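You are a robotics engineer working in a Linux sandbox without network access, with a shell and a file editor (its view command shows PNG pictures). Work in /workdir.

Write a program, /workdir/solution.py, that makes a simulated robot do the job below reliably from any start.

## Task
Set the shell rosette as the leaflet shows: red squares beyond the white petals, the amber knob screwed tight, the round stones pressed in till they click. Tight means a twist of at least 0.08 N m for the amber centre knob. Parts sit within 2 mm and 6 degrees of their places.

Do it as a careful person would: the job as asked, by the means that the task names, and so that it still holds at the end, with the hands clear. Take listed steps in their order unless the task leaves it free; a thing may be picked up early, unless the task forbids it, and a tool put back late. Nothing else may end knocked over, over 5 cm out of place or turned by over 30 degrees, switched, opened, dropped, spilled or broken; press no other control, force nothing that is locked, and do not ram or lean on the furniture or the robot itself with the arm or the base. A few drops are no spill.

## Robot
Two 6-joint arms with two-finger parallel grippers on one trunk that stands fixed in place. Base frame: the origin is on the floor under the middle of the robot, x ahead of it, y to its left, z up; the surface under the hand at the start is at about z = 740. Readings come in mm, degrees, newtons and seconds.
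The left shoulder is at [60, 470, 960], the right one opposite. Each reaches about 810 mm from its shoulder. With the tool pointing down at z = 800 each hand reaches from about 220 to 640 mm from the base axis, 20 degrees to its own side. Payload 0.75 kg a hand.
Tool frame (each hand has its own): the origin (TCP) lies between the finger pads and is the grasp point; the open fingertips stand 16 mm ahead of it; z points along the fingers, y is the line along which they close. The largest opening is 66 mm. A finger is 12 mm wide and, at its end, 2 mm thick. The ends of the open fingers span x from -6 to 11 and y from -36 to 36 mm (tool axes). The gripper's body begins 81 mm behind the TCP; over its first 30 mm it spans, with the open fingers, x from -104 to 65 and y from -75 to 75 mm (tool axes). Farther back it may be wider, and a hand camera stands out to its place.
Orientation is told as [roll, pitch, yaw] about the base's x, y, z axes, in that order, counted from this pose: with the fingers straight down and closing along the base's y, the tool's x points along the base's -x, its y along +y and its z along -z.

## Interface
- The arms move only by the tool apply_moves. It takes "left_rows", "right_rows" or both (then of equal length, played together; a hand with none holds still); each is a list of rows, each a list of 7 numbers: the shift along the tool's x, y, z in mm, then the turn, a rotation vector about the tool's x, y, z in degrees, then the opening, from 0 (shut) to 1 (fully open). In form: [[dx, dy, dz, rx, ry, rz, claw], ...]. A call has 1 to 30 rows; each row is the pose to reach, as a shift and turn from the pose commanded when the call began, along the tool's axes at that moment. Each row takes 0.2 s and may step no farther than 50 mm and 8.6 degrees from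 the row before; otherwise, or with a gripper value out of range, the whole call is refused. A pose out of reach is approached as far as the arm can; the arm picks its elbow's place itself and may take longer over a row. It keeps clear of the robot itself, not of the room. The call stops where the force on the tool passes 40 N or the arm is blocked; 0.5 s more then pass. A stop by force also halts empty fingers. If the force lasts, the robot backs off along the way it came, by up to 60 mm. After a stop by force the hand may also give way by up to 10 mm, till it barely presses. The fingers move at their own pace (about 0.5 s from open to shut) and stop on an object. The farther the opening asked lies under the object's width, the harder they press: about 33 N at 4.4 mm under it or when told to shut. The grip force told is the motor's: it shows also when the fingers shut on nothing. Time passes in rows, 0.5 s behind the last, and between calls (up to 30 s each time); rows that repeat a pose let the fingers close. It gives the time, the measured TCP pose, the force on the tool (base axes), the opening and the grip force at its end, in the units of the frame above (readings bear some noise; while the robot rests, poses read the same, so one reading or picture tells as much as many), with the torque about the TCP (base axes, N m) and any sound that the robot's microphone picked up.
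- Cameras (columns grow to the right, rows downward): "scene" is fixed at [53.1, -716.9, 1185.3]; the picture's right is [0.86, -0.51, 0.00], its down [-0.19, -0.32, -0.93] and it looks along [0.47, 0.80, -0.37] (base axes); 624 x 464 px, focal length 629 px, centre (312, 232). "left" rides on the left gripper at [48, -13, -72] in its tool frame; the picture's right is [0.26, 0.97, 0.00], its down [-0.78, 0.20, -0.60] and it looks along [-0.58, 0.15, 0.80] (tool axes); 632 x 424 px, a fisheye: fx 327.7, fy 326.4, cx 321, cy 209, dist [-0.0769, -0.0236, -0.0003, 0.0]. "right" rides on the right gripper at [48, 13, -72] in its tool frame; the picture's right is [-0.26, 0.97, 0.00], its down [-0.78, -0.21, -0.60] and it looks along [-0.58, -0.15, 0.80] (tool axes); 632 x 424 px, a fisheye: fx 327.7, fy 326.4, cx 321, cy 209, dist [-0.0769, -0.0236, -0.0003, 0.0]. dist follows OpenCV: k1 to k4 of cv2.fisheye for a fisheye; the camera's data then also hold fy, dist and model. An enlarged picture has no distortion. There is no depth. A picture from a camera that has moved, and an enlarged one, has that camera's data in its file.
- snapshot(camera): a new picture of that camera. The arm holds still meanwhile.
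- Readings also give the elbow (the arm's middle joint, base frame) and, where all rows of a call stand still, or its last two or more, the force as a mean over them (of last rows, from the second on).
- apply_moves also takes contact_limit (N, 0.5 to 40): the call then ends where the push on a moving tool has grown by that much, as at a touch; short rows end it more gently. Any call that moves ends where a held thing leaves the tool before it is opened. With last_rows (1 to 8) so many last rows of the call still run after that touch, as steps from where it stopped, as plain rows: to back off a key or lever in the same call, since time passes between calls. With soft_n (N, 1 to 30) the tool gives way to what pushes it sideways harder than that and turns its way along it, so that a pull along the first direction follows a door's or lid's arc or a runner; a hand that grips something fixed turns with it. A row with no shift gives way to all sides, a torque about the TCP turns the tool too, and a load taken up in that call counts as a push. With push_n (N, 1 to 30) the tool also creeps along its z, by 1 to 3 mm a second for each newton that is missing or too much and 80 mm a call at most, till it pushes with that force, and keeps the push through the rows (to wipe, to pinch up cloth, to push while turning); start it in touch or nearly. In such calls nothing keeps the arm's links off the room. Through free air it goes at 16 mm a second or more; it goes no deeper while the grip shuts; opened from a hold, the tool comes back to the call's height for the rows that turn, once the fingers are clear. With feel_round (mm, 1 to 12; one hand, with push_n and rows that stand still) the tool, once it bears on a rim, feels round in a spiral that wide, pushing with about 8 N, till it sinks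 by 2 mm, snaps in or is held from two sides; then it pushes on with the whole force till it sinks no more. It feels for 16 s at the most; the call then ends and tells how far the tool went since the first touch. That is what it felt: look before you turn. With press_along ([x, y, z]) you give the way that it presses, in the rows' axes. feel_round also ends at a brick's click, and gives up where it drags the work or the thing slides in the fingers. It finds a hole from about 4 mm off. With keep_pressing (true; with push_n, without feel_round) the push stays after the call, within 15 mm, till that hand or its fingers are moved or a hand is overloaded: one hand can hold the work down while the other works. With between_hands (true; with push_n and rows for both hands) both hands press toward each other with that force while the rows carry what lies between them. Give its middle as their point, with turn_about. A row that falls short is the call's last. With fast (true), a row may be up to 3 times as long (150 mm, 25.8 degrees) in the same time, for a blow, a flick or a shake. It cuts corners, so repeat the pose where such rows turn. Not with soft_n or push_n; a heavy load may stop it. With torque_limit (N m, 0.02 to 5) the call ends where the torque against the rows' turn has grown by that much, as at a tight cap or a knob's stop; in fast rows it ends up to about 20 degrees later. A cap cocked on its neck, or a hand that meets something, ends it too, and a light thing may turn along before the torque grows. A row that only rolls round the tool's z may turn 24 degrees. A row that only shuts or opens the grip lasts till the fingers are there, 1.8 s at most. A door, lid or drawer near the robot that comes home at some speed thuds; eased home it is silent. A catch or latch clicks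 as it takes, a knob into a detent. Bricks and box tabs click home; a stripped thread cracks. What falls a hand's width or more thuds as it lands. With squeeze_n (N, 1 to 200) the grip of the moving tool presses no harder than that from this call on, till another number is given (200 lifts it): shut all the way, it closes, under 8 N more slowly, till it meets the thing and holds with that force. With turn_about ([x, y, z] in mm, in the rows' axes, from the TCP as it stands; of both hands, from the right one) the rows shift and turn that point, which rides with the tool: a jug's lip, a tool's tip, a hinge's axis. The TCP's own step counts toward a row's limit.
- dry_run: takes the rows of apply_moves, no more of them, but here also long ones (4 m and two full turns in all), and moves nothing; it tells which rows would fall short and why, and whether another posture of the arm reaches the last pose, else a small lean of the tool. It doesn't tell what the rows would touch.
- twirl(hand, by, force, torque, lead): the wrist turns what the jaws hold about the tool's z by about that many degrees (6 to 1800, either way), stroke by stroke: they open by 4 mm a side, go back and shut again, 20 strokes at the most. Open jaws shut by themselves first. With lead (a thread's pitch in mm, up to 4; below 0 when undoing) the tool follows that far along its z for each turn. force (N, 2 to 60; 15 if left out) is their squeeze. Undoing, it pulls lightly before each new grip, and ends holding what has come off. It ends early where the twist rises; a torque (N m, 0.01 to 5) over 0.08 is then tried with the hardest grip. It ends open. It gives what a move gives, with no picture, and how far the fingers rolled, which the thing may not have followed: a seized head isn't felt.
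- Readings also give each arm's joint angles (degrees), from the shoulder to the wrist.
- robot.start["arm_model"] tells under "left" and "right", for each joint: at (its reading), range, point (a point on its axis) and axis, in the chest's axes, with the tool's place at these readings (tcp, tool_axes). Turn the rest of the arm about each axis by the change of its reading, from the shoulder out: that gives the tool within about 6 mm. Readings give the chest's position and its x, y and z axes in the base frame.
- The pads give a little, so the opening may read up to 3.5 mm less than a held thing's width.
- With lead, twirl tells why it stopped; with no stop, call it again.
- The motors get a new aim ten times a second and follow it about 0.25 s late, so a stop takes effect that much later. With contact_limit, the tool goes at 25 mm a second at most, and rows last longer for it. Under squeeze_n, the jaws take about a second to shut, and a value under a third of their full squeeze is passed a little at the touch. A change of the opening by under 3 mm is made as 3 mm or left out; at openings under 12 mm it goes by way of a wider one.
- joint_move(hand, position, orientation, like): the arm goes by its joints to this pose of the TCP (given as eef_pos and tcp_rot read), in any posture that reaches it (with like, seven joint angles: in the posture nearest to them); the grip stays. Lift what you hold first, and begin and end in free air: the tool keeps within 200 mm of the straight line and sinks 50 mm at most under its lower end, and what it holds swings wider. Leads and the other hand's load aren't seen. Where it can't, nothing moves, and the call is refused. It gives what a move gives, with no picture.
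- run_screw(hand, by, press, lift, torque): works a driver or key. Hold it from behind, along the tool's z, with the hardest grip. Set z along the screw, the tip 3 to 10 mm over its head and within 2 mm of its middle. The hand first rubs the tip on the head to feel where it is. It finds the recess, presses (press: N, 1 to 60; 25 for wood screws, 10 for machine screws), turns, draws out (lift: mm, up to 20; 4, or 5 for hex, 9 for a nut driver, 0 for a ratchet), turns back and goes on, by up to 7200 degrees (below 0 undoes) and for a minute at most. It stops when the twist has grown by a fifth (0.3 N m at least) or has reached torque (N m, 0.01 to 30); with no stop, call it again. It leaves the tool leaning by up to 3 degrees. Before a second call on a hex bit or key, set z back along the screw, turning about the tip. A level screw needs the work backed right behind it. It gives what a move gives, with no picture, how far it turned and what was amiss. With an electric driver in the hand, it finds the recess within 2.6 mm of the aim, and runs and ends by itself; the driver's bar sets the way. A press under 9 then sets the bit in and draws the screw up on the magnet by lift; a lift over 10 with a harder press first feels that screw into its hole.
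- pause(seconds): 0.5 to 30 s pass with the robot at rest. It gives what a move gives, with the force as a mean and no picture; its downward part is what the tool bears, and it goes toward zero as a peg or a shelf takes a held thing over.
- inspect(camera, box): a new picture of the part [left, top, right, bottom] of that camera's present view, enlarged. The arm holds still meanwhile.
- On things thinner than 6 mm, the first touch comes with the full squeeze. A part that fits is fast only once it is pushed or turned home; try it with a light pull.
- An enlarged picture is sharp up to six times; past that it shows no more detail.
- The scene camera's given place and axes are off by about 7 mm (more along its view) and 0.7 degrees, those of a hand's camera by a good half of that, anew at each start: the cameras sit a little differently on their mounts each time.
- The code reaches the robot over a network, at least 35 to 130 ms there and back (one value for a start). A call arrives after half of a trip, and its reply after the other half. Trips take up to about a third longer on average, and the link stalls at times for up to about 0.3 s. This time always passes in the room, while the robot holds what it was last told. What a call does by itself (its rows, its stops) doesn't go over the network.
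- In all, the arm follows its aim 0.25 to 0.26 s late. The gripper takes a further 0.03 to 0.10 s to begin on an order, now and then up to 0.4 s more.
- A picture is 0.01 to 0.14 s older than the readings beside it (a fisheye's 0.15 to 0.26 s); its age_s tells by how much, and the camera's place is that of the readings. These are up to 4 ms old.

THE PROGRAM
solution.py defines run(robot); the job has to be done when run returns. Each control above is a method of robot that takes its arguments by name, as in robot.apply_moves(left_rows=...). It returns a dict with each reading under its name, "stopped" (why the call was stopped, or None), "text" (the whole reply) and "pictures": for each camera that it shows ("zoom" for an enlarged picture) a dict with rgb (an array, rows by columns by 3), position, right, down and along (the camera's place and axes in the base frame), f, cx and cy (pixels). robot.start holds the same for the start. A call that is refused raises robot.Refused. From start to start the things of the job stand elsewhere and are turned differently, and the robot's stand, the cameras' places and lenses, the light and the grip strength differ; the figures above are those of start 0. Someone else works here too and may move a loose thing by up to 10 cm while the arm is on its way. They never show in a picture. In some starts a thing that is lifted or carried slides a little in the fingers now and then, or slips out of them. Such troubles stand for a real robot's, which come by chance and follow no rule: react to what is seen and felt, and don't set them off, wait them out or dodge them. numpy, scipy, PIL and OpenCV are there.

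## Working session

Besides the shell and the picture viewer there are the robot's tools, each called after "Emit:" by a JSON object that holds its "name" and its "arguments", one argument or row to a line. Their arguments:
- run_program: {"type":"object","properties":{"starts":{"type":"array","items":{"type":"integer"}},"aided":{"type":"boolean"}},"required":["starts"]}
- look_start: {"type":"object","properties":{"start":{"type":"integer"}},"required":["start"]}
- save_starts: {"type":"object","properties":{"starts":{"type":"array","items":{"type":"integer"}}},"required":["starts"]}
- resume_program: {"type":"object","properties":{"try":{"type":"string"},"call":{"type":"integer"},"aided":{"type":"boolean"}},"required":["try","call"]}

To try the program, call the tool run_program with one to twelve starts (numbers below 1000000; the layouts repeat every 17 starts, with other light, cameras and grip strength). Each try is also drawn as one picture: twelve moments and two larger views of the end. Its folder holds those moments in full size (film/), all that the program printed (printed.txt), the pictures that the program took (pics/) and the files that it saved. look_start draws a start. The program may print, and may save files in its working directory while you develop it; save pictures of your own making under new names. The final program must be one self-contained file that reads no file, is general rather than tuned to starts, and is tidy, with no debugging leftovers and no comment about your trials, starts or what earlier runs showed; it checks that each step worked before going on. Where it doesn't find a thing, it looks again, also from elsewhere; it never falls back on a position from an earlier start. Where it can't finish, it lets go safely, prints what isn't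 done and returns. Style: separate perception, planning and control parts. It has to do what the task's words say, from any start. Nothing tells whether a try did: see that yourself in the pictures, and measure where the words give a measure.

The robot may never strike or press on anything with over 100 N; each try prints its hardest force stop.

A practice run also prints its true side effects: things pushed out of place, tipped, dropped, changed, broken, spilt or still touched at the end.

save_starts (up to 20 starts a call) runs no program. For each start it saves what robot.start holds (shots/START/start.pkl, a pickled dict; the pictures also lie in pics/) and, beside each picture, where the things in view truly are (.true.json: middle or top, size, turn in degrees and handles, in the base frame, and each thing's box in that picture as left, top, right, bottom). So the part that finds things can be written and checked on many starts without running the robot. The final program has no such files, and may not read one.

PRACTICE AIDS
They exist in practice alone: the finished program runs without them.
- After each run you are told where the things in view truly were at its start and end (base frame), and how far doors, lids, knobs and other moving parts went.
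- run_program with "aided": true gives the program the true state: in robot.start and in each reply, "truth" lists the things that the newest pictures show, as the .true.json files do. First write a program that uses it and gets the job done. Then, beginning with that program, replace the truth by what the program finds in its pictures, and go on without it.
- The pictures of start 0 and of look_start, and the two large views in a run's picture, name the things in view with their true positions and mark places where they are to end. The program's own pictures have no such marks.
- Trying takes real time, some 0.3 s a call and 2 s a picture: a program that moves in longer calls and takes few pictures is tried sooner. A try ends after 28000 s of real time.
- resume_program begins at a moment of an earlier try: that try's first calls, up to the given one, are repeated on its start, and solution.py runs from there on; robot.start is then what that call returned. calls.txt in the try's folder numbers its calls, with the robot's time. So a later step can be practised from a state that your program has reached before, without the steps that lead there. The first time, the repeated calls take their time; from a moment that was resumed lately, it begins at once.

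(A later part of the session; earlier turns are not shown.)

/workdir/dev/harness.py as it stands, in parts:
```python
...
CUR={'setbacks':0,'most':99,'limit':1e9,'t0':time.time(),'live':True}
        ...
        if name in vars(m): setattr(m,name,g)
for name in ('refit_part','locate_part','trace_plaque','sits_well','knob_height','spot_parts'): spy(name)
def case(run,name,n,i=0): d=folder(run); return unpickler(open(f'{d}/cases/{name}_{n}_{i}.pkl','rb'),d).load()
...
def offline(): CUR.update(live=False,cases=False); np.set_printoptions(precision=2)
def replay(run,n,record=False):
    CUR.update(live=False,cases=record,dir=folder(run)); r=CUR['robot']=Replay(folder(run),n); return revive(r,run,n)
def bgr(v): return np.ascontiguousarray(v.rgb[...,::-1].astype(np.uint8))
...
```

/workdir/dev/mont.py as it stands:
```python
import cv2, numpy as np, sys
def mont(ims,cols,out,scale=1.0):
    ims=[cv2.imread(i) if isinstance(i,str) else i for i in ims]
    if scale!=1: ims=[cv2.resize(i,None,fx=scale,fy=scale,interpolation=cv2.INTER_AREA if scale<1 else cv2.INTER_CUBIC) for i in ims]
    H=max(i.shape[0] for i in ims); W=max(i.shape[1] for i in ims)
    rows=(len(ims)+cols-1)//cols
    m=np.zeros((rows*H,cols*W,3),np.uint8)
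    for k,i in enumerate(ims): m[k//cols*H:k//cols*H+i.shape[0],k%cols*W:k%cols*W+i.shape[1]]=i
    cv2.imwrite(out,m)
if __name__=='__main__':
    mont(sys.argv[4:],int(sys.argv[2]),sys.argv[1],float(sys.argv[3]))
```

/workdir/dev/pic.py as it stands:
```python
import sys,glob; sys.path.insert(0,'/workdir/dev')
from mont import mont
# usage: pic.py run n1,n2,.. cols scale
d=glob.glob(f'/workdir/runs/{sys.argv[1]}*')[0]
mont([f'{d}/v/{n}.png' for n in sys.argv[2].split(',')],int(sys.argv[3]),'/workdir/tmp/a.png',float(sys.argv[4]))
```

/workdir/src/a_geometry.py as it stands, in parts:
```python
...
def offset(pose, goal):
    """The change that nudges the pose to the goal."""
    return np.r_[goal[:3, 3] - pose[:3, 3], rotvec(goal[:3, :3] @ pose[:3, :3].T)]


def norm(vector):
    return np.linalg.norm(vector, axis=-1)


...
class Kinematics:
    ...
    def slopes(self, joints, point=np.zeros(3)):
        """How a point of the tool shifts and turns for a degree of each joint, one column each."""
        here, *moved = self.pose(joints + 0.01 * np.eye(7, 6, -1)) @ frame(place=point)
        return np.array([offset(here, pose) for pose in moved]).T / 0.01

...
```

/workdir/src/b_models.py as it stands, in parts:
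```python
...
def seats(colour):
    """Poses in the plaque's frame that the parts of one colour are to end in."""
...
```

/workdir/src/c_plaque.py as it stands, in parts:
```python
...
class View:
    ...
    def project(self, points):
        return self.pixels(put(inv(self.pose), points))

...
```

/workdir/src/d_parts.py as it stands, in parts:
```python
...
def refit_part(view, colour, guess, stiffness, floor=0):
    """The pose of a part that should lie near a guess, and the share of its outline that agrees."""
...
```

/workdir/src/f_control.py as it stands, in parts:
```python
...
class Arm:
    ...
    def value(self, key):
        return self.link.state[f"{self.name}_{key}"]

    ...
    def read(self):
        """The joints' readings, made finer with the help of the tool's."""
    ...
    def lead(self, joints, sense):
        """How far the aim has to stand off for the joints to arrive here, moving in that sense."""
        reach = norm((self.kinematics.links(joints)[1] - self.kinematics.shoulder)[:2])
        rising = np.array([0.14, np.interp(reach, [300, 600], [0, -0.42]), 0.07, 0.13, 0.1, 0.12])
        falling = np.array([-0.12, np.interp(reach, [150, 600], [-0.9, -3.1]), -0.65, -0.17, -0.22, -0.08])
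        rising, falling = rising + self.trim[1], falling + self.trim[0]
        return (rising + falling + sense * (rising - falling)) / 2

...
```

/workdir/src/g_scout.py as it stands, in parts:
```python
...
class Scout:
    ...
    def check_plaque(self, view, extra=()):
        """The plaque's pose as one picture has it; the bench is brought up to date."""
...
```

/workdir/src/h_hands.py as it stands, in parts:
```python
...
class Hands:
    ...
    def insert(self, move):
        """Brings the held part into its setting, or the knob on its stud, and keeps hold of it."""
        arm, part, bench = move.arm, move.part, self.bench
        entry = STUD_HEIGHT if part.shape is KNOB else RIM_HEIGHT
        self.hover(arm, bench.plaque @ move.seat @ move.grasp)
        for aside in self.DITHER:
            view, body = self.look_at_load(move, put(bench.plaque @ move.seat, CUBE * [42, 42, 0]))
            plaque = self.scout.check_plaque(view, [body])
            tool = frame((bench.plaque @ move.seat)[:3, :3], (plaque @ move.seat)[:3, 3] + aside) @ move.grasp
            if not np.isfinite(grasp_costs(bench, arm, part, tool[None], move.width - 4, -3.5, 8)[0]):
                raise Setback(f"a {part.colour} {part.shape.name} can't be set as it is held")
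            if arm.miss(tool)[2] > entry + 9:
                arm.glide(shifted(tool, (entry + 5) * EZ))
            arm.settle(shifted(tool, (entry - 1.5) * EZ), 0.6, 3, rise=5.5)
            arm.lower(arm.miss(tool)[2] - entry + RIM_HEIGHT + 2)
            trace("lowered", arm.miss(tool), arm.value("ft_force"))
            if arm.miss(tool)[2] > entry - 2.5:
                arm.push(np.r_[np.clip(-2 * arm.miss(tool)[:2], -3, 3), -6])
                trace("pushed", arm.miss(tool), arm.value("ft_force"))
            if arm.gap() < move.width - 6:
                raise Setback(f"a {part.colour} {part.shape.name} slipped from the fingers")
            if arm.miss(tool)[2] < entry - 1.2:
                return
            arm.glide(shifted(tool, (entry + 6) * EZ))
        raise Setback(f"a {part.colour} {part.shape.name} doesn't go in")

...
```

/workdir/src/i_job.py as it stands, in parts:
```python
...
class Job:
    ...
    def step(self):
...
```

View /workdir/runs/024_start1/film.png

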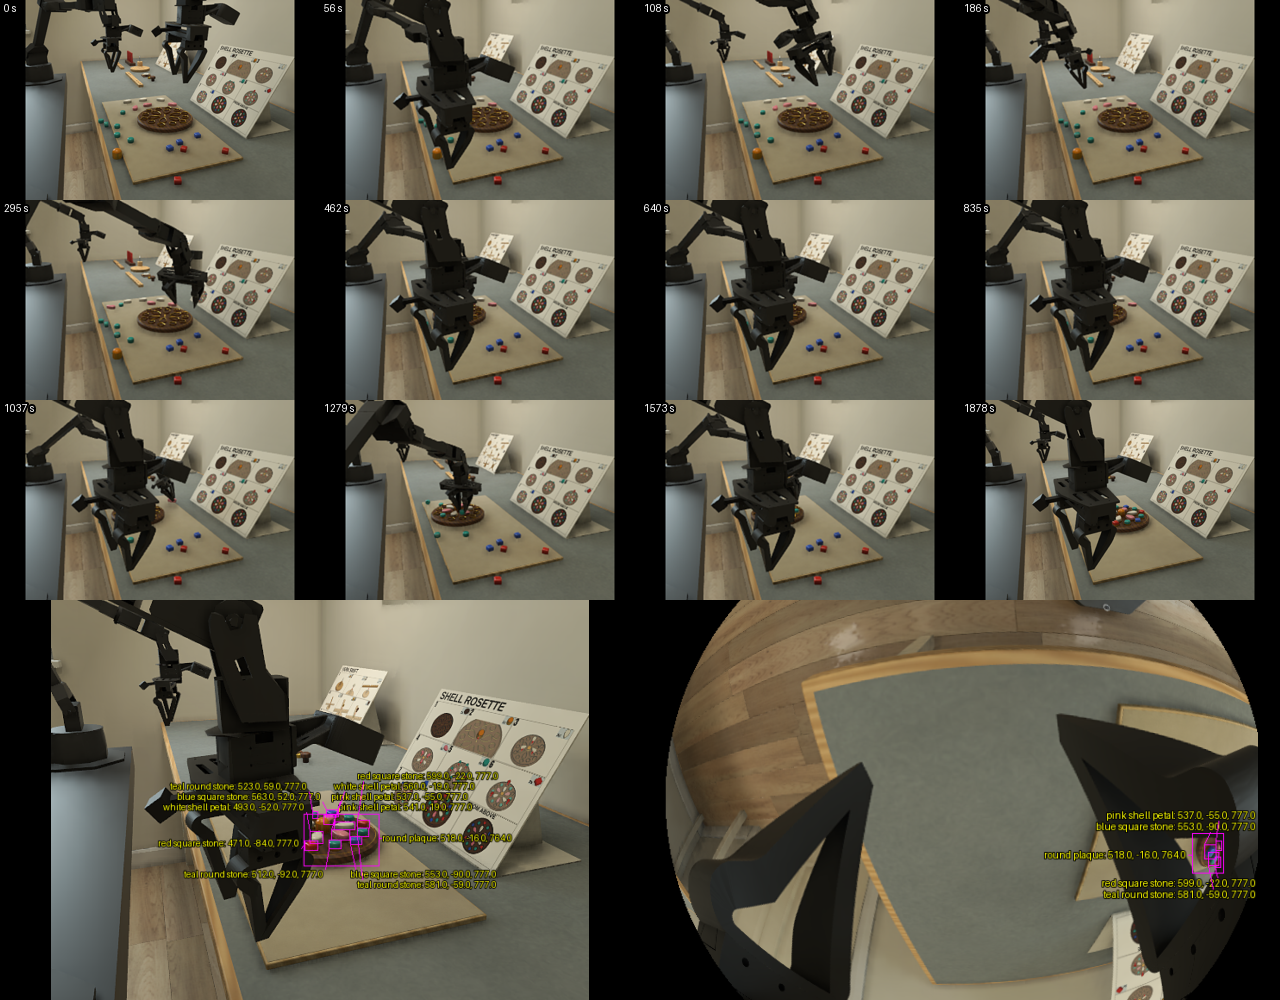

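```bash
cd /workdir/runs/024_start5; grep -v "stock\|stroke\|settled\|plaque \[" trace.txt | sed -n '22,200p' | cut -c1-130
```

```text
 154 shut 26.40 27.84 [-0.2 -0.4 -0.9]
 165 knob [-0.0 -0.0 5.1] 0.56
 169 shut 26.40 27.84 [-0.9 -0.3 1.3]
 180 knob [-0.0 -0.0 4.1] 0.62
 184 shut 26.40 27.84 [-0.9 -0.6 -1.0]
 195 knob [-0.2 0.2 2.9] 0.57
 199 shut 26.40 27.84 [-1.0 -0.6 -1.1]
 210 knob [0.1 0.0 2.7] 0.58
 215 shut 26.40 27.84 [-0.8 -0.3 0.3]
 226 knob [-0.0 0.2 1.6] 0.56
 230 shut 26.40 27.84 [-0.6 -1.4 -0.3]
 234 !! None stopped in row 14 (left hand): the torque grew by the amount asked; the commanded pose is 
 241 knob [-0.0 0.1 0.9] 0.55
 249 shut 26.40 27.84 [0.6 -1.6 2.3]
 251 tighten 2.56 220.00 26.40
 252 tighten 5.42 220.00 26.40
 254 ==== white [451.0 376.4 757.7] 0 3
 256 measure white 1 0.82 0.21 [452.4 376.0 750.4] [0.0 -0.0 1.0] 0.02
 256 plan left True tilt 0.02 0.00
 258 pick refit [0.0 0.0 0.0 0.0 0.0 0.0] 0
 258 SETBACK a white petal doesn't lie as it was seen
 260 ==== white [607.7 355.1 757.7] 0 3
 262 measure white 1 0.62 0.11 [610.9 353.7 740.3] [-0.0 0.0 1.0] 0.02
 264 measure white 2 0.60 0.01 [612.1 354.1 740.4] [-0.0 0.0 1.0] 0.04
 267 measure white 3 0.71 0.12 [611.1 353.1 740.5] [0.0 0.0 1.0] 0.03
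 267 plan left False tilt 15.00 15.00
 270 pick refit [1.5 0.8 1.0 -0.0 -0.0 0.3] 0.91
 274 shut 38.40 40.00 [0.4 -0.4 0.7]
 278 in hand [-2.8 0.1 -0.6 -0.0 0.5 0.0] 0.97
 281 down [-0.5 -1.3 1.3]
 283 ==== white [355.0 391.7 757.7] 0 3
 285 measure white 1 0.81 0.21 [356.1 388.5 750.5] [0.0 -0.0 1.0] 0.01
 285 plan left True tilt 10.00 10.00
 287 pick refit [-0.6 1.2 0.8 -0.0 0.0 -0.5] 0.91
 290 shut 20.70 22.40 [-1.3 0.3 -1.7]
 293 in hand [-0.4 0.1 -0.1 0.0 0.3 -0.1] 0.89
 301 lowered [-0.7 -0.6 3.0] [-11.0 6.9 8.5]
 302 pushed [-0.6 -0.5 2.9] [-1.9 -2.0 11.8]
 306 seat white [-0.1 0.2 1.0 0.2 -0.3 -0.4] 0.51
 306 ==== white [452.4 376.0 757.2] 1 2
 308 measure white 1 0.34 0.08 [475.7 383.4 788.9] [0.9 -0.2 -0.4] 63.67
 310 measure white 2 0.69 0.07 [499.8 401.4 750.4] [0.0 0.0 1.0] 0.03
 313 measure white 3 0.74 0.15 [499.3 400.4 750.5] [0.0 -0.0 1.0] 0.08
 313 plan left False tilt 10.05 10.00
 315 pick refit [-0.6 0.5 0.3 0.0 -0.0 0.0] 0.96
 319 shut 37.20 39.10 [-0.4 -0.4 -0.9]
 322 in hand [-0.4 0.2 -0.1 -0.0 -0.5 0.0] 0.97
 324 down [-1.7 0.3 0.6]
 326 ==== white [524.3 405.1 758.2] 1 2
 328 measure white 1 0.84 0.28 [524.5 406.5 750.4] [0.0 0.0 1.0] 0.02
 328 plan left True tilt 0.02 0.00
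 330 pick refit [0.3 -0.2 0.5 -0.0 0.0 -0.1] 0.93
 334 shut 20.70 22.40 [-0.4 0.3 -1.1]
 337 in hand [-0.6 -0.1 -0.5 0.0 -0.9 -0.1] 0.84
 341 lowered [1.8 -0.6 5.9] [-11.9 14.0 9.5]
 342 pushed [1.7 -0.7 5.8] [12.2 -10.7 11.6]
 344 in hand [0.2 0.0 -0.3 0.0 0.7 -0.0] 0.87
 351 lowered [-1.3 -0.9 2.9] [-11.7 10.1 8.4]
 352 pushed [-1.2 -0.9 2.8] [-3.4 -2.0 9.4]
 356 seat white [-0.2 0.2 0.7 -0.1 -0.3 0.3] 0.67
 356 ==== white [448.4 380.7 757.4] 2 1
 358 measure white 1 0.89 0.29 [449.1 381.8 750.4] [-0.0 -0.0 1.0] 0.01
 358 plan left True tilt 9.99 10.00
 360 pick refit [-1.0 -1.1 -0.1 -0.0 0.0 0.1] 0.94
 365 shut 20.70 22.40 [0.1 -0.4 1.1]
 368 in hand [-0.2 0.0 -1.8 0.0 -0.1 0.1] 0.84
 374 lowered [1.8 -1.6 6.3] [-14.3 12.4 7.9]
 375 pushed [-1.9 1.1 2.5] [0.1 -0.2 5.5]
 379 seat white [-0.5 0.0 0.5 -0.6 0.7 -0.6] 0.77
 379 ==== pink [459.6 305.6 757.7] 0 3
 381 measure pink 1 0.76 0.15 [461.2 305.0 750.4] [0.0 -0.0 1.0] 0.04
 381 plan left True tilt 0.04 0.00
 383 pick refit [-1.1 0.4 0.8 -0.0 0.0 -0.3] 0.93
 386 shut 20.70 22.40 [-0.2 0.7 -1.5]
 389 in hand [-0.3 -0.0 -0.5 -0.0 0.8 -0.0] 0.95
 395 lowered [0.4 -0.3 3.2] [-0.9 1.8 12.4]
 396 pushed [0.3 -0.2 3.2] [9.2 -8.6 12.7]
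 400 seat pink [0.0 -0.3 1.0 0.5 1.0 -0.5] 0.65
 400 ==== pink [355.3 315.7 757.7] 0 2
 402 measure pink 1 0.76 0.07 [355.7 316.1 750.5] [-0.0 0.0 1.0] 0.02
 404 measure pink 2 0.82 0.13 [355.9 317.5 750.4] [-0.0 0.0 1.0] 0.00
 404 plan left True tilt 0.00 0.00
 406 pick refit [0.4 0.7 0.6 -0.0 0.0 0.1] 0.91
 409 shut 20.70 22.40 [-0.7 0.4 -0.6]
 413 in hand [-1.8 -0.1 -0.2 0.0 0.4 0.0] 0.82
 419 lowered [-1.0 -0.0 2.1] [-13.2 10.3 6.5]
 423 seat pink [-0.5 -0.2 0.6 -0.2 -0.5 -2.5] 0.63
 423 ==== pink [547.0 331.7 757.7] 0 1
 425 measure pink 1 0.89 0.09 [547.0 332.6 764.6] [0.0 0.0 -1.0] 0.04
 427 measure pink 2 0.83 0.15 [548.4 333.2 750.5] [0.0 0.0 1.0] 0.01
 427 plan left True tilt 10.01 10.00
 429 pick refit [1.5 0.6 0.5 0.0 0.0 0.0] 0.90
 432 shut 20.40 22.40 [-0.5 -0.7 -1.7]
 435 in hand [-2.2 -0.2 0.2 0.0 0.0 -0.1] 0.86
 443 lowered [-0.5 -0.3 3.9] [-4.3 3.3 7.3]
 444 pushed [-0.5 -0.3 3.8] [1.8 -3.8 10.0]
 446 in hand [0.1 0.0 -0.5 0.0 1.9 0.0] 0.82
 449 lowered [1.2 -0.6 5.7] [-4.3 3.9 11.5]
 450 pushed [-2.0 -0.2 2.8] [2.4 -2.5 7.1]
 454 seat pink [0.4 0.9 1.0 -0.9 1.6 -6.2] 0.61
 454 SETBACK a pink petal doesn't sit in its setting
 456 ==== pink [499.4 94.0 776.7] 1 1
 458 measure pink 1 0.54 0.08 [501.7 94.9 775.2] [0.6 0.6 0.5] 41.25
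 460 measure pink 2 0.42 0.11 [499.8 93.1 770.2] [0.0 -0.0 1.0] 0.02
 463 measure pink 2 0.57 0.19 [500.8 94.0 770.2] [0.0 -0.0 1.0] 0.02
 463 plan left False tilt 0.00 0.00
 465 pick refit [-1.9 2.4 1.2 -0.0 0.0 -2.9] 0.33
 465 SETBACK a pink petal doesn't lie as it was seen
 467 ==== pink [500.8 94.0 776.9] 2 1
 469 measure pink 1 0.50 0.10 [500.3 97.2 780.9] [0.9 -0.1 0.3] 71.74
 471 measure pink 2 0.48 0.19 [499.7 93.0 770.2] [-0.0 -0.0 1.0] 0.04
 471 plan left False tilt 0.00 0.00
 473 pick refit [-0.3 1.4 0.5 -0.0 0.0 -1.2] 0.78
 481 shut 25.80 23.00 [-1.1 -0.0 -1.1]
 481 SETBACK the fingers didn't close as they should
 485 ==== pink [499.4 94.4 777.4] 3 1
 487 measure pink 1 0.49 0.02 [500.1 95.6 772.8] [-0.0 -0.2 1.0] 10.92
 489 measure pink 2 0.53 0.05 [499.6 93.8 770.4] [0.0 -0.0 1.0] 0.04
 491 measure pink 3 0.54 0.09 [500.3 94.5 770.7] [0.0 -0.0 1.0] 0.06
 491 plan left False tilt 0.00 0.00
 493 pick refit [-1.0 1.2 1.4 -0.0 0.0 -6.1] 0.44
 498 shut 20.40 23.00 [-0.8 0.1 -0.5]
 501 in hand [-2.0 -0.7 0.8 -0.0 -1.2 -0.3] 0.26
 504 down [0.9 1.0 2.2]
 506 ==== pink [352.8 10.2 759.0] 4 1
 508 measure pink 1 0.87 0.02 [353.2 10.3 764.7] [-0.0 -0.0 -1.0] 0.04
 510 measure pink 2 0.73 0.10 [355.6 8.9 750.3] [0.0 -0.0 1.0] 0.03
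 514 measure pink 3 0.72 0.15 [354.7 8.1 750.3] [-0.0 -0.0 1.0] 0.03
 514 plan left True tilt 9.99 10.00
 516 pick refit [-0.7 1.5 0.6 -0.0 0.0 -0.0] 0.91
 521 shut 20.70 22.40 [0.3 0.1 0.6]
 524 in hand [-1.4 -0.3 -0.4 -0.0 -2.5 -0.2] 0.75
 532 lowered [-1.3 -0.3 2.1] [-3.5 3.4 5.8]
 536 seat pink [0.5 0.9 0.9 -0.9 1.7 -5.5] 0.58
 536 SETBACK a pink petal doesn't sit in its setting
 538 ==== pink [499.0 94.7 776.7] 5 1
 540 measure pink 1 0.62 0.01 [503.0 105.8 783.1] [0.6 0.8 -0.2] 26.03
 542 measure pink 2 0.30 0.02 [499.0 95.5 770.4] [0.0 -0.0 1.0] 0.03
 544 measure pink 2 0.32 0.02 [499.6 95.2 779.5] [0.1 0.8 0.6] 39.28
 546 measure pink 2 0.44 0.19 [500.2 94.4 771.8] [-0.1 0.1 1.0] 9.61
 546 SETBACK it isn't clear how a pink petal lies
```

```bash
cd /workdir; python3 dev/pic.py 024_start5 258,454,524,536,540,542,544,546,465 3 0.66; grep "^ *5[2-3][0-9] \|^ *4[345][0-9] " runs/024_start5/trace.txt | cut -c1-120
```

```text
 430 settled 0 [-1.1 0.8 0.0] -1.14
 431 settled 1 [0.0 -0.8 0.0] -1.01
 432 shut 20.40 22.40 [-0.5 -0.7 -1.7]
 435 in hand [-2.2 -0.2 0.2 0.0 0.0 -0.1] 0.86
 435 plaque [-0.6 1.3 -0.8 -0.1 -0.2 0.1]
 442 settled 6 [-0.2 -0.0 0.0] 1.31
 443 lowered [-0.5 -0.3 3.9] [-4.3 3.3 7.3]
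 444 pushed [-0.5 -0.3 3.8] [1.8 -3.8 10.0]
 446 in hand [0.1 0.0 -0.5 0.0 1.9 0.0] 0.82
 446 plaque [0.5 0.1 0.5 -0.1 -0.3 -0.0]
 448 settled 2 [0.5 -0.3 0.0] -0.73
 449 lowered [1.2 -0.6 5.7] [-4.3 3.9 11.5]
 450 pushed [-2.0 -0.2 2.8] [2.4 -2.5 7.1]
 454 plaque [-0.6 -0.0 -0.1 -0.1 -0.3 -0.1]
 454 seat pink [0.4 0.9 1.0 -0.9 1.6 -6.2] 0.61
 454 SETBACK a pink petal doesn't sit in its setting
 456 found plaque [0.5 0.7 0.0 0.0 0.0 -0.2]
 456 ==== pink [499.4 94.0 776.7] 1 1
 458 measure pink 1 0.54 0.08 [501.7 94.9 775.2] [0.6 0.6 0.5] 41.25
 520 settled 3 [0.0 0.4 0.0] -0.27
 521 shut 20.70 22.40 [0.3 0.1 0.6]
 524 in hand [-1.4 -0.3 -0.4 -0.0 -2.5 -0.2] 0.75
 524 plaque [-1.0 -0.2 -0.2 -0.1 -0.2 -0.2]
 531 settled 6 [0.3 -0.2 0.0] -2.56
 532 lowered [-1.3 -0.3 2.1] [-3.5 3.4 5.8]
 536 plaque [0.2 0.3 -0.1 -0.1 -0.3 -0.0]
 536 seat pink [0.5 0.9 0.9 -0.9 1.7 -5.5] 0.58
 536 SETBACK a pink petal doesn't sit in its setting
 538 found plaque [0.0 0.1 0.0 0.0 0.0 -0.1]
 538 ==== pink [499.0 94.7 776.7] 5 1
```

View /workdir/tmp/a.png

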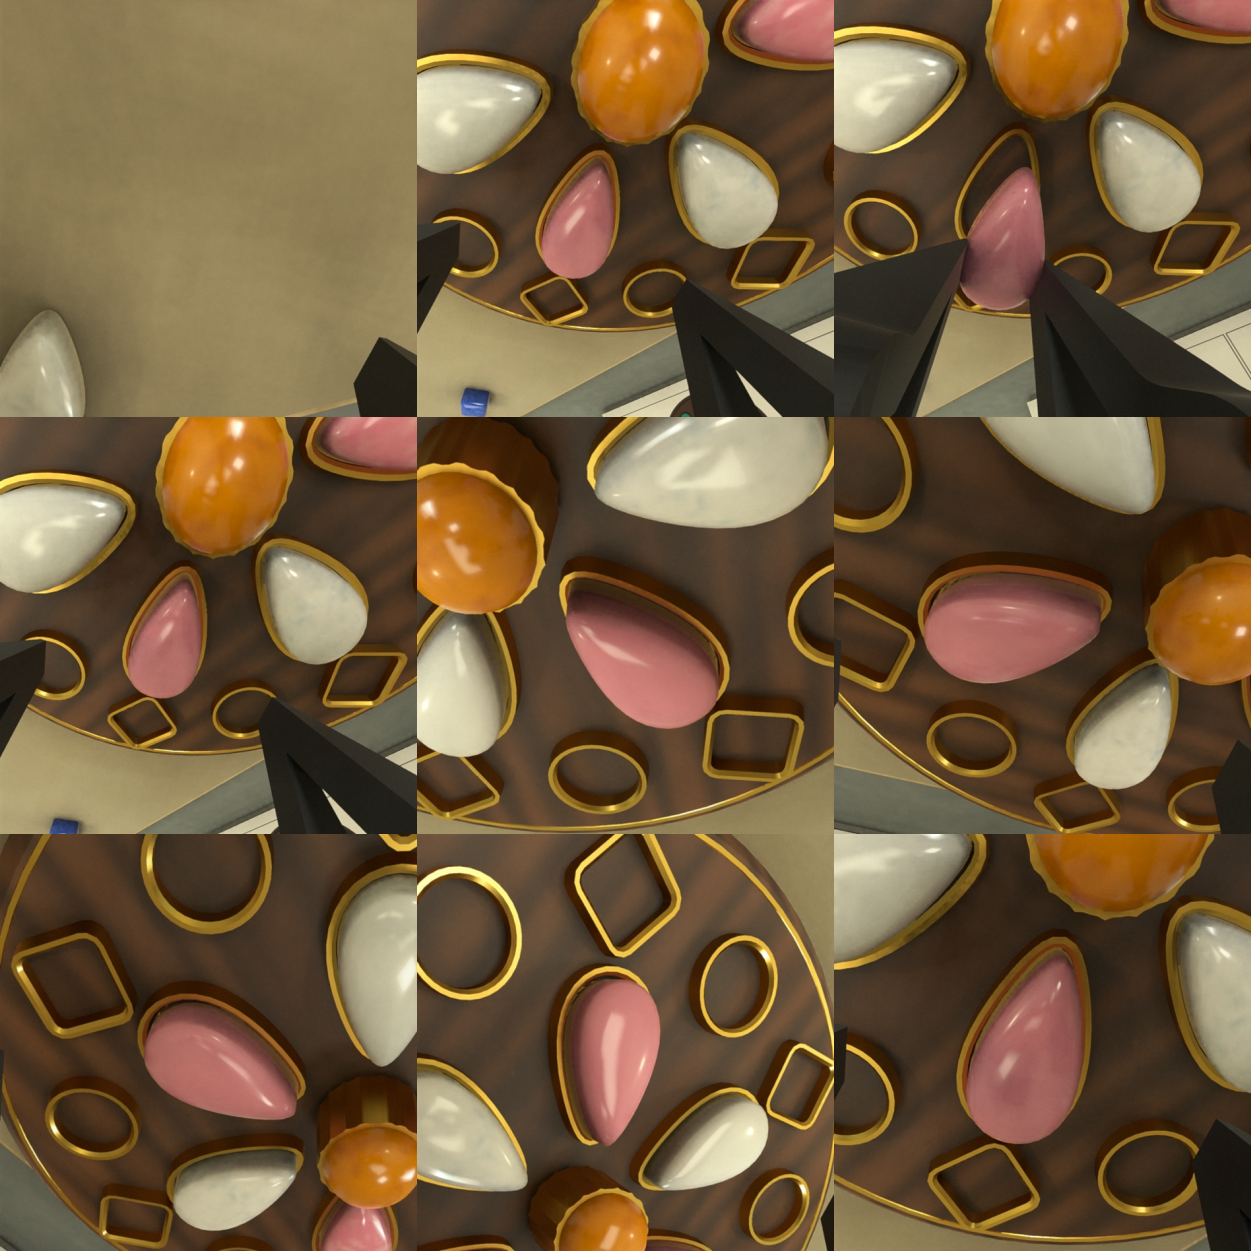

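```bash
cd /workdir; cat > dev/t3.py <<'E'
from harness import *
from mont import mont
offline(); globals().update({k:v for k,v in M.items() if not k.startswith('__')})
ims=[]
def crop(im,v,p,r=32):
    c=v.project(p); s=r*v.focal/put(inv(v.pose),p)[2]; A=np.float32([[200/s,0,200-c[0]*200/s],[0,200/s,200-c[1]*200/s]]); return cv2.warpAffine(im,A,(400,400),flags=cv2.INTER_CUBIC),A
def show(v,shape,poses):
    im,A=crop(bgr(v),v,put(poses[0],shape.middle))
    for p,col in zip(poses,[(0,255,0),(255,0,0)]):
        h=cv2.convexHull((v.project(put(p,shape.corners))@A[:,:2].T+A[:,2]).astype(np.float32))[:,0]; cv2.polylines(im,[(h*16).astype(np.int32)],True,col,1,cv2.LINE_AA,4)
    return im
if __name__=='__main__':
  R='024_start5'
  for n in (423,454,536):
    (v,col,seat),k=case(R,'sits_well',n); s=SHAPES[col]
    pose,share=refit_part(v,col,seat,np.diag([0.1,0.1,0.1,0.02,0.02,0.02]),seat[2,3]+6.5); print(offset(seat,pose),share)
    ims.append(show(v,s,[seat,pose]))
  for n in (540,542,544,546,458,463):
    (vs,col,place,levels),k=case(R,'locate_part',n); v=vs[0]
    job=replay(R,538 if n>500 else 456); offline(); pl=job.scout.check_plaque(v); seat=min(pl@seats('pink'),key=lambda p:norm(p[:3,3]-place))
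    pose,share=refit_part(v,col,seat,np.diag([0.1,0.1,0.1,0.02,0.02,0.02]),seat[2,3]+6.5); print(n,offset(seat,pose),share)
    ims.append(show(v,s,[seat,pose]))
  mont(ims,3,'tmp/a.png')
E
python3 dev/t3.py
```

```text
[-0.46 -0.18  0.61 -0.17 -0.51 -2.45] 0.6334201876348059
[ 0.39  0.88  0.97 -0.91  1.59 -6.2 ] 0.6089125029614875
[ 0.52  0.93  0.88 -0.95  1.7  -5.54] 0.5807953910350696
 538 plaque [0.4 -0.2 0.0 -0.1 -0.1 0.1]
540 [-0.61 -0.16  0.41  2.65  0.98  1.21] 0.800120817799799
 538 plaque [-0.1 -0.9 0.2 0.1 -0.2 0.1]
542 [ 0.44  0.64  0.65  1.78  1.21 -1.45] 0.7906784307344494
 538 plaque [0.2 -1.2 0.4 0.2 -0.1 0.1]
544 [ 0.11  0.69  1.14  1.89  1.91 -1.65] 0.8164168521285757
 538 plaque [0.7 -1.6 0.6 0.2 0.1 -0.1]
546 [-0.62  0.35  0.93  2.13  0.19  1.84] 0.7585584833037368
 456 plaque [-0.9 -0.7 -0.1 0.0 -0.3 0.2]
458 [ 0.17  0.4   0.45 -1.1   0.07 -4.06] 0.7322687148023748
 456 plaque [0.7 -1.0 -0.3 -0.2 -0.0 0.1]
463 [ 0.23  0.2   0.36 -0.25  0.46  0.43] 0.8425435507754253
```

View /workdir/tmp/a.png

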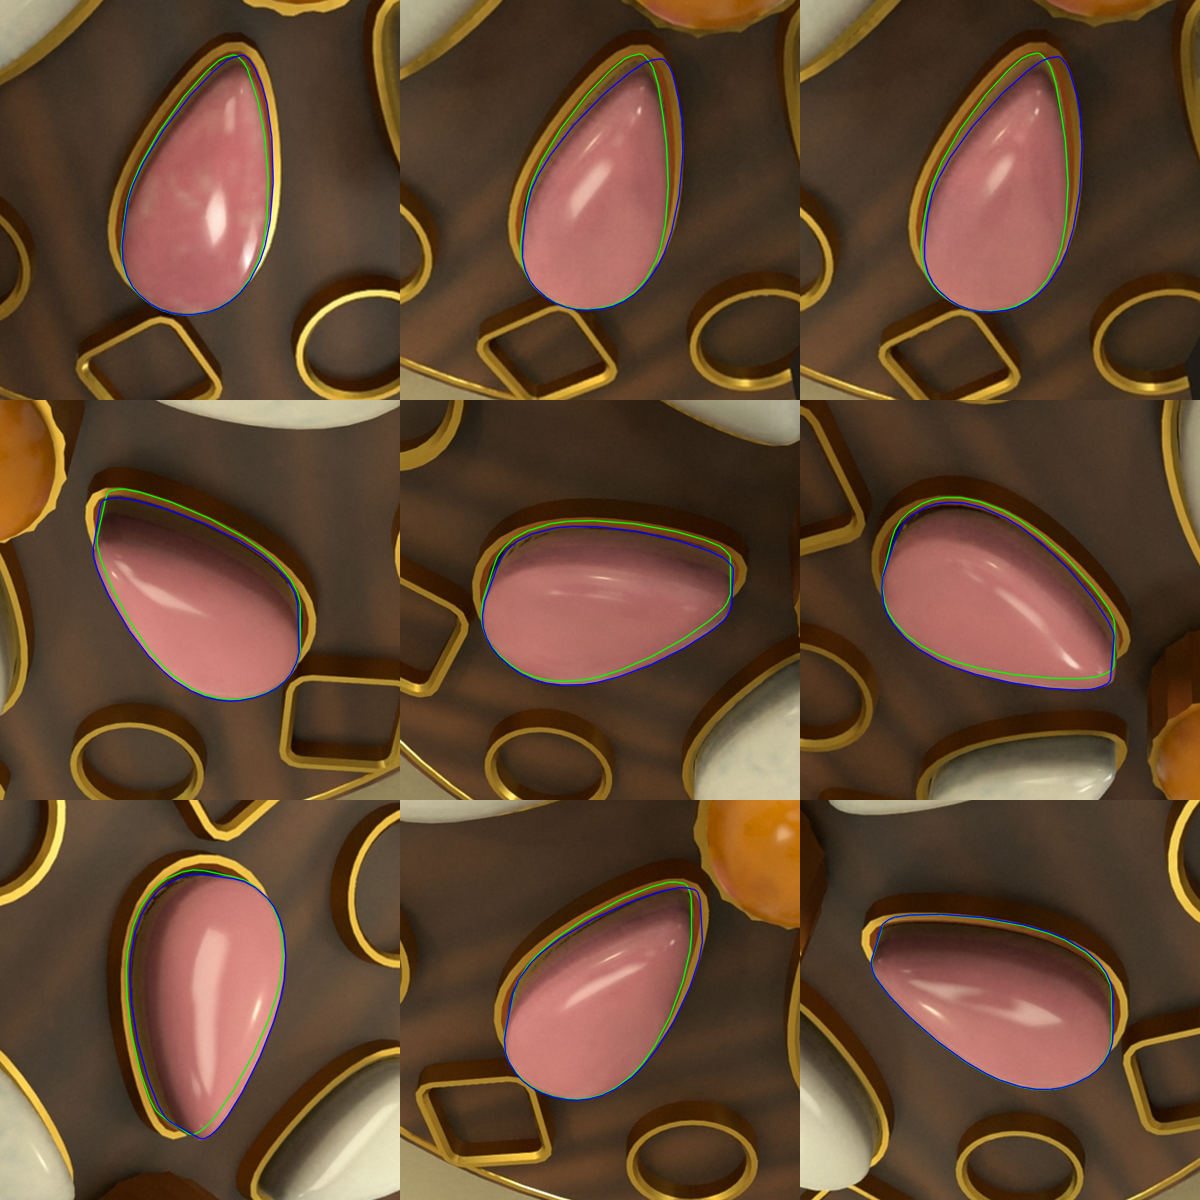

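```bash
cd /workdir/runs/024_start1; grep  "====\|SETBACK\|press\|seat\|station\|dragged\|!!\|lowered\|pushed\|tighten\|calibrated" trace.txt | cut -c1-100 | sed 's/  */ /g'
```

```text
 39 calibrated left 10 10 0.08 [-0.1 0.1 0.1 -0.5 -2.4 1.5 -0.9 1.0 -0.8 0.0 -0.5 -0.6 0.0 0.0 2.0]
 82 calibrated right 10 10 0.06 [-0.9 0.1 -0.4 2.2 -0.8 3.2 -0.7 1.6 1.7 0.1 0.1 0.2 0.0 -0.7 0.6]
 88 station [-88.0 80.0 0.0]
 88 ==== teal [400.6 102.9 757.7] 0 0
 105 station [-88.0 80.0 0.0]
 105 ==== pink [462.7 135.8 757.7] 0 0
 119 station [-88.0 80.0 0.0]
 119 ==== pink [521.5 154.8 757.7] 0 0
 135 station [-88.0 80.0 0.0]
 135 ==== drag [-88.0 80.0 0.0] right 25.00
 144 dragged [7.8 -7.2 -1.6] 5.10 [-7.5 -17.9 1.1]
 148 ==== amber [325.1 -201.1 764.1] 0 1
 166 ==== amber [386.5 -80.7 763.3] 1 1
 188 ==== amber [376.6 256.2 762.4] 2 1
 208 lowered [-1.7 1.7 6.1] [-13.0 14.4 6.0]
 313 !! None stopped in row 13 (left hand): the torque grew by the amount asked; the commanded pose 
 326 tighten 2.41 170.00 26.50
 327 tighten 4.62 430.00 26.20
 328 tighten 7.56 350.00 26.50
 330 ==== white [451.3 231.5 757.7] 0 3
 349 lowered [2.1 -1.5 7.1] [-10.4 10.8 9.6]
 350 pushed [-1.0 0.7 5.6] [2.8 -2.9 5.7]
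 354 lowered [1.4 -1.0 5.3] [-11.6 10.7 7.3]
 355 pushed [-1.4 -0.1 3.3] [3.2 -3.4 6.8]
 359 seat white [-0.1 -0.1 0.8 1.6 0.1 0.0] 0.62
 359 ==== white [526.1 230.3 757.7] 0 2
 373 SETBACK a white petal can't be set as it is held
 383 station [-8.0 8.0 0.0]
 383 ==== drag [-8.0 8.0 0.0] left 5.00
 390 dragged [-0.1 -0.5 -1.2] 26.20 [15.5 -17.2 -5.7]
 394 ==== white [605.5 200.9 757.7] 0 2
 408 lowered [0.3 -1.2 4.9] [-14.9 14.8 8.0]
 409 pushed [-1.4 0.2 1.4] [8.4 -10.9 7.2]
 413 seat white [-0.4 0.2 0.6 -0.3 -0.2 0.2] 0.80
 413 ==== white [481.4 221.9 763.8] 1 1
 432 lowered [-1.4 -0.1 3.5] [-10.6 11.1 4.3]
 433 pushed [-1.1 -0.6 1.9] [5.1 -11.7 11.2]
 437 seat white [1.1 -0.0 1.1 0.5 1.9 -6.4] 0.56
 437 SETBACK a white petal doesn't sit in its setting
 439 ==== white [431.6 22.8 776.7] 2 1
 459 ==== white [444.0 -118.0 758.2] 3 1
 484 lowered [0.3 -0.2 4.1] [-3.7 -2.9 6.2]
 485 pushed [-0.4 -0.9 1.3] [8.2 9.4 9.6]
 489 seat white [-0.5 -0.3 0.8 -0.9 0.2 0.0] 0.64
 489 ==== pink [632.1 120.4 757.7] 0 3
 507 lowered [-0.7 -0.3 3.4] [-3.7 2.6 8.5]
 508 pushed [-0.8 -0.0 3.5] [-4.2 0.9 5.6]
 512 seat pink [-0.0 0.5 0.4 0.1 0.1 -0.3] 0.75
 512 ==== pink [544.0 174.3 756.8] 1 2
 527 lowered [-1.2 -0.2 2.6] [-5.3 5.0 9.7]
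 528 pushed [-1.1 -0.3 2.5] [-1.8 -3.6 12.6]
 532 seat pink [-0.3 0.2 1.0 0.3 0.8 -0.6] 0.71
 532 ==== pink [364.3 185.6 757.2] 1 1
 558 lowered [-0.7 0.8 2.6] [2.2 -1.7 6.3]
 559 pushed [-0.4 0.6 2.6] [-14.5 11.8 9.2]
 563 seat pink [-0.2 0.2 1.0 -0.1 -0.6 -2.9] 0.66
 563 ==== teal [310.4 64.5 757.7] 0 6
 580 ==== teal [322.8 22.1 757.7] 0 6
 600 ==== teal [375.2 -139.1 757.7] 0 6
 614 lowered [-0.2 -0.6 3.3] [-5.8 -6.3 5.3]
 615 pushed [-0.2 -0.5 2.8] [7.3 11.2 11.5]
 619 seat teal [0.2 0.2 1.1 -0.2 0.3 -0.2] 0.72
 619 ==== press right 7.50
 621 seat teal [0.2 0.1 1.0 -0.2 0.3 0.0] 0.66
 627 press 14 [-0.4 -1.6 0.6] [10.1 14.8 13.7]
 628 press 21 [-0.5 -1.8 0.5] [6.1 8.4 18.0]
 629 press 27 [-0.5 -1.9 0.5] [7.3 7.9 19.1]
 630 !! snap 
 630 press 33 [-0.6 -2.4 -0.4] [15.1 23.9 23.6]
 632 ==== teal [354.3 -22.1 757.7] 0 5
 645 lowered [1.9 2.4 5.9] [-12.3 -15.2 6.6]
 646 pushed [0.6 1.3 5.3] [6.9 7.5 7.7]
 652 lowered [-0.2 -0.2 3.6] [-4.9 -5.3 9.2]
 653 pushed [-0.2 -0.2 3.5] [7.0 8.5 13.5]
 657 seat teal [0.1 -0.1 1.0 -0.1 0.1 0.2] 0.79
 657 ==== press right 7.50
 659 seat teal [0.1 -0.1 0.9 -0.1 0.2 0.0] 0.80
 664 !! snap 
 664 press 14 [0.7 -0.1 0.1] [3.8 3.4 13.3]
 666 ==== teal [340.8 -88.5 757.7] 0 4
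 689 lowered [1.0 -1.0 4.6] [-1.3 2.4 9.8]
 690 pushed [-1.9 0.6 1.6] [-1.3 -0.8 5.7]
 694 seat teal [0.3 -0.1 1.3 0.4 0.2 0.1] 0.79
 694 ==== press left 5.00
 696 seat teal [0.3 -0.1 1.2 -0.1 0.2 0.1] 0.79
 701 !! snap 
 701 press 14 [0.5 0.5 0.2] [10.2 -7.6 15.2]
 703 ==== teal [411.0 198.4 756.0] 1 3
 720 lowered [-0.6 -0.6 2.9] [0.8 -0.1 10.4]
 721 pushed [-0.5 -0.6 2.8] [6.5 -9.5 13.4]
 725 seat teal [0.3 -0.1 0.9 0.1 0.3 0.3] 0.71
 725 ==== press left 0.00
 727 seat teal [0.2 -0.1 1.0 -0.1 0.2 -0.1] 0.70
 732 !! snap 
 732 press 14 [0.1 -0.4 0.3] [5.2 -4.9 13.5]
 734 ==== teal [362.7 244.8 761.1] 1 2
 751 ==== teal [362.1 256.9 757.4] 2 2
 765 lowered [-0.8 -0.3 3.1] [-3.3 3.7 10.5]
 766 pushed [-0.8 -0.4 3.1] [-4.0 0.9 10.5]
 770 seat teal [0.1 -0.1 1.0 -0.2 0.3 0.1] 0.81
 770 ==== press left 0.00
 772 seat teal [0.2 -0.1 0.9 -0.2 0.4 0.1] 0.76
 777 !! snap 
 777 press 14 [0.4 -0.1 0.0] [7.4 -5.0 16.2]
 779 ==== teal [435.8 -115.6 758.6] 1 1
 795 lowered [-0.3 -0.1 3.2] [-3.6 -2.5 5.1]
 796 pushed [-0.3 -0.3 3.2] [11.5 12.4 7.3]
 800 seat teal [-0.1 0.2 1.3 -0.4 0.0 0.0] 0.80
 800 ==== press left 17.50
 805 seat teal [0.0 -0.1 1.0 0.2 0.1 0.1] 0.78
 811 press 14 [-0.5 1.6 1.4] [-5.9 5.8 10.8]
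 812 press 21 [-0.9 2.0 1.4] [19.3 -18.1 15.3]
 813 press 27 [-1.4 2.4 1.3] [20.7 -20.7 19.0]
 814 press 33 [-2.4 3.8 1.1] [21.0 -19.9 24.7]
 816 SETBACK a round stone didn't click
 818 ==== press left 17.50
 820 seat teal [0.2 -0.3 1.1 0.2 0.2 0.1] 0.82
 825 !! snap 
 825 press 14 [0.1 1.1 0.7] [7.2 -6.3 11.0]
 827 station [-24.0 -96.0 0.0]
 827 ==== drag [-24.0 -96.0 0.0] left 15.00
 833 dragged [7.3 8.0 -0.0] 26.20 [-11.7 23.4 3.3]
 837 station [-8.0 -8.0 0.0]
 837 ==== drag [-8.0 -8.0 0.0] right 5.00
 849 dragged [1.1 0.2 -1.4] 26.50 [14.8 16.6 -7.1]
 853 ==== red [510.1 -244.9 757.7] 0 3
 867 lowered [-0.5 -0.6 1.7] [-1.9 -1.8 3.9]
 871 seat red [-0.1 -0.9 0.3 1.3 0.3 0.6] 0.70
 871 ==== red [438.4 -358.7 757.7] 0 2
 886 lowered [-0.1 0.1 2.3] [-0.1 0.3 7.0]
 890 seat red [-0.2 0.3 0.2 0.1 0.7 0.2] 0.73
 890 ==== red [619.8 -297.0 757.7] 0 1
 911 lowered [1.2 1.5 3.6] [-2.3 -3.7 8.2]
 912 pushed [0.3 0.4 3.7] [9.7 8.7 10.4]
 916 seat red [-0.3 -0.0 0.5 0.5 0.7 1.6] 0.42
 916 ==== blue [515.4 -202.3 757.7] 0 3
 934 lowered [-0.8 -0.4 2.0] [-2.6 -4.1 6.9]
 938 seat blue [-0.4 -0.0 0.4 0.5 -0.2 0.1] 0.79
 938 ==== blue [472.7 -225.1 757.7] 0 2
 954 lowered [-0.1 -0.1 1.9] [-5.2 -5.2 8.1]
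 958 seat blue [-0.2 -0.1 0.3 0.0 0.3 0.7] 0.83
 958 ==== blue [586.1 -182.3 757.7] 0 1
 976 lowered [0.1 -0.9 2.1] [-2.4 -3.3 5.8]
 980 seat blue [0.0 -0.5 0.2 -0.6 0.2 0.7] 0.73
 980 ==== drag [108.7 10.7 0.0] right 20.00
 987 dragged [-12.3 8.0 -1.1] 26.50 [-23.0 -17.4 5.8]
 993 seat teal [-0.6 0.5 0.7 -0.4 -0.6 0.0] 0.35
 993 seat blue [-0.5 -0.1 1.0 -0.0 -0.4 0.1] 0.77
 993 seat teal [0.0 0.1 0.3 -0.2 0.2 -0.0] 0.66
 993 seat pink [-0.4 0.1 0.3 -0.3 0.4 1.0] 0.32
 993 seat teal [0.5 -0.1 0.1 0.5 0.0 -0.1] 0.60
 993 seat white [0.5 -0.2 0.4 -1.2 0.8 4.8] 0.64
 993 seat teal [0.2 0.0 0.5 -0.2 0.4 -0.2] 0.78
 993 seat teal [0.2 0.1 0.2 -0.0 0.2 0.0] 0.12
 995 seat teal [0.0 -0.1 0.4 -0.1 0.3 -0.1] 0.52
 995 seat white [-0.1 0.4 1.2 0.1 -0.6 0.3] 0.61
 995 seat red [-0.3 -0.4 0.3 0.6 -0.4 -0.1] 0.78
 995 seat blue [0.1 0.5 0.4 -1.1 0.8 1.2] 0.83
 995 seat pink [-0.4 0.5 0.7 -0.4 -1.1 1.8] 0.54
 995 seat teal [0.1 0.1 0.3 -0.6 -0.4 -0.0] 0.75
 995 seat white [-0.2 0.2 0.3 -0.4 2.1 -1.3] 0.68
 995 seat red [0.0 -0.2 0.3 0.6 0.9 1.3] 0.61
 995 seat red [-0.9 -0.1 -0.1 -0.4 -0.5 -0.2] 0.48
 995 seat blue [-0.4 0.4 0.1 -1.6 0.7 0.0] 0.61
 995 seat pink [0.5 -0.2 0.5 0.6 0.9 -1.9] 0.76
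```

```bash
cd /workdir; cat > dev/t4.py <<'E'
from harness import *
globals().update({k:v for k,v in M.items() if not k.startswith('__')})
rows=[]
send=Arm.send
def mysend(s,aims,**o):
    ok=send(s,aims,**o)
    if ok and s.synced:
        J=s.kinematics.slopes(s.read()); tau=np.degrees(J[:3].T@s.value('ft_force'))/1000+J[3:].T@s.value('moment')
        rows.append((CUR['robot'].n,s.side,s.aim-s.read(),tau,s.read(),s.lead(s.read(),0),s.lead(s.read(),1)-s.lead(s.read(),0),np.array(s.value('ft_force'))))
    return ok
Arm.send=mysend
CUR['quiet']=True
for n in (619,657,694,725,770,800,818,827,980,853,512):
    job=replay('024_start1',n)
    try: job.step()
    except Setback as e: print(n,e)
pickle.dump(rows,open('tmp/t4.pkl','wb'))
np.set_printoptions(precision=2)
for side in (1,-1):
    R=[r for r in rows if r[1]==side]; d=np.array([r[2] for r in R]); t=np.array([r[3] for r in R])
    for j in range(6):
        p=np.polyfit(d[:,j],t[:,j],1); print(side,j,p,'res',np.std(np.polyval(p,d[:,j])-t[:,j]).round(2),'zero at',(-p[1]/p[0]).round(2),'mid',np.mean([r[5][j] for r in R]).round(2),'half',np.mean([r[6][j] for r in R]).round(2))
for r in rows:
    if 622<r[0]<633 or 807<r[0]<816: print(r[0],r[2],r[3],r[7])
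E
python3 dev/t4.py
```

```text
800 a round stone didn't click
1 0 [-1.25 -0.  ] res 0.46 zero at -0.0 mid 0.03 half 0.22
1 1 [-2.82 -3.99] res 2.77 zero at -1.42 mid -1.8 half 1.33
1 2 [-5.2  -0.16] res 2.77 zero at -0.03 mid -0.08 half 0.32
1 3 [-0.19  0.02] res 0.15 zero at 0.12 mid -0.01 half 0.17
1 4 [-3.2  -0.23] res 1.42 zero at -0.07 mid -0.13 half 0.24
1 5 [-0.01 -0.  ] res 0.03 zero at -0.19 mid -0.01 half 0.25
-1 0 [-2.19 -0.41] res 0.34 zero at -0.19 mid -0.2 half 0.11
-1 1 [-2.75 -3.83] res 2.63 zero at -1.39 mid -1.69 half 1.29
-1 2 [-5.57 -3.92] res 2.51 zero at -0.7 mid -0.56 half 0.36
-1 3 [-0.66  0.16] res 0.17 zero at 0.24 mid 0.25 half 0.17
-1 4 [-2.89  1.03] res 1.53 zero at 0.36 mid 0.23 half 0.2
-1 5 [-0.05 -0.  ] res 0.03 zero at -0.04 mid -0.11 half 0.04
623 [-0.08 -0.48 -0.59  0.21 -0.07 -0.13] [ 0.21 -0.79  0.94  0.16  1.41  0.  ] [-3.7 -5.   3.4]
624 [-0.08 -0.51 -0.59  0.16  0.04 -0.13] [ 0.2  -1.25 -0.2  -0.02  0.53 -0.01] [-1.2 -1.2  3. ]
625 [-0.08 -0.52 -0.92 -0.17  0.57  0.15] [ 0.63 -2.23 -2.27  0.23 -1.06  0.01] [2.3 5.5 2.5]
626 [-0.11 -0.11 -1.2   0.17  0.78 -0.04] [-0.79 -2.41 -2.06 -0.2  -0.72  0.02] [3.6 3.1 3.3]
627 [-0.17  0.76  0.21  0.45  0.75 -0.15] [ -0.2  -10.65  -9.06  -0.25  -3.58  -0.01] [10.1 14.8 13.7]
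628 [-0.14  1.39  0.63  0.41  1.01 -0.01] [ -0.26 -12.49  -8.77  -0.23  -2.7   -0.02] [ 6.1  8.4 18. ]
629 [-0.09  2.09  0.54  0.3   1.54  0.04] [ -1.05 -13.3   -9.33  -0.46  -2.91   0.02] [ 7.3  7.9 19.1]
630 [-0.05  2.43  0.99  0.21  1.58  0.19] [  0.31 -18.26 -15.32  -0.08  -6.01  -0.02] [15.1 23.9 23.6]
631 [-0.23 -1.78 -0.59  0.21  0.34 -0.13] [-0.25 -2.12 -3.78 -0.08 -2.46  0.02] [ 7.8 11.2  0.3]
632 [-0.1  -3.15 -0.77  0.26  0.06 -0.12] [-0.46  3.66  2.06 -0.19  0.12 -0.04] [ 0.1 -1.4 -6.4]
808 [ 0.09 -0.85  0.72 -0.03 -0.91  0.03] [-0.31 -1.31 -0.19 -0.05  0.59 -0.02] [-2.   1.2  3.1]
809 [ 0.09 -0.84  0.55  0.31 -0.62 -0.35] [ 0.42 -2.42 -1.82  0.07 -0.58 -0.01] [ 3.3 -2.3  3.4]
810 [ 0.09 -0.24  0.33  0.07 -0.29 -0.  ] [ 0.03 -0.62  2.58  0.02  2.91  0.01] [-12.8  12.6   5. ]
811 [ 0.01  0.72  1.05 -0.03  0.45 -0.05] [ 0.02 -6.03 -2.09  0.04  0.55  0.01] [-5.9  5.8 10.8]
812 [ 0.01  1.47  1.26  0.04  1.24 -0.12] [  0.35 -13.99 -12.16   0.11  -5.99   0.01] [ 19.3 -18.1  15.3]
813 [ 0.01  1.95  1.69  0.07  1.45 -0.12] [ -0.2  -16.79 -14.18  -0.08  -6.74  -0.01] [ 20.7 -20.7  19. ]
814 [ 0.01  2.61  1.82 -0.    1.64 -0.05] [  0.28 -20.46 -16.2    0.09  -7.09   0.01] [ 21.  -19.9  24.7]
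815 [ 0.03 -2.13  0.46  0.08 -0.63 -0.08] [-0.12  1.91  2.16 -0.04  1.28 -0.01] [-5.1  4.7 -1.5]
```

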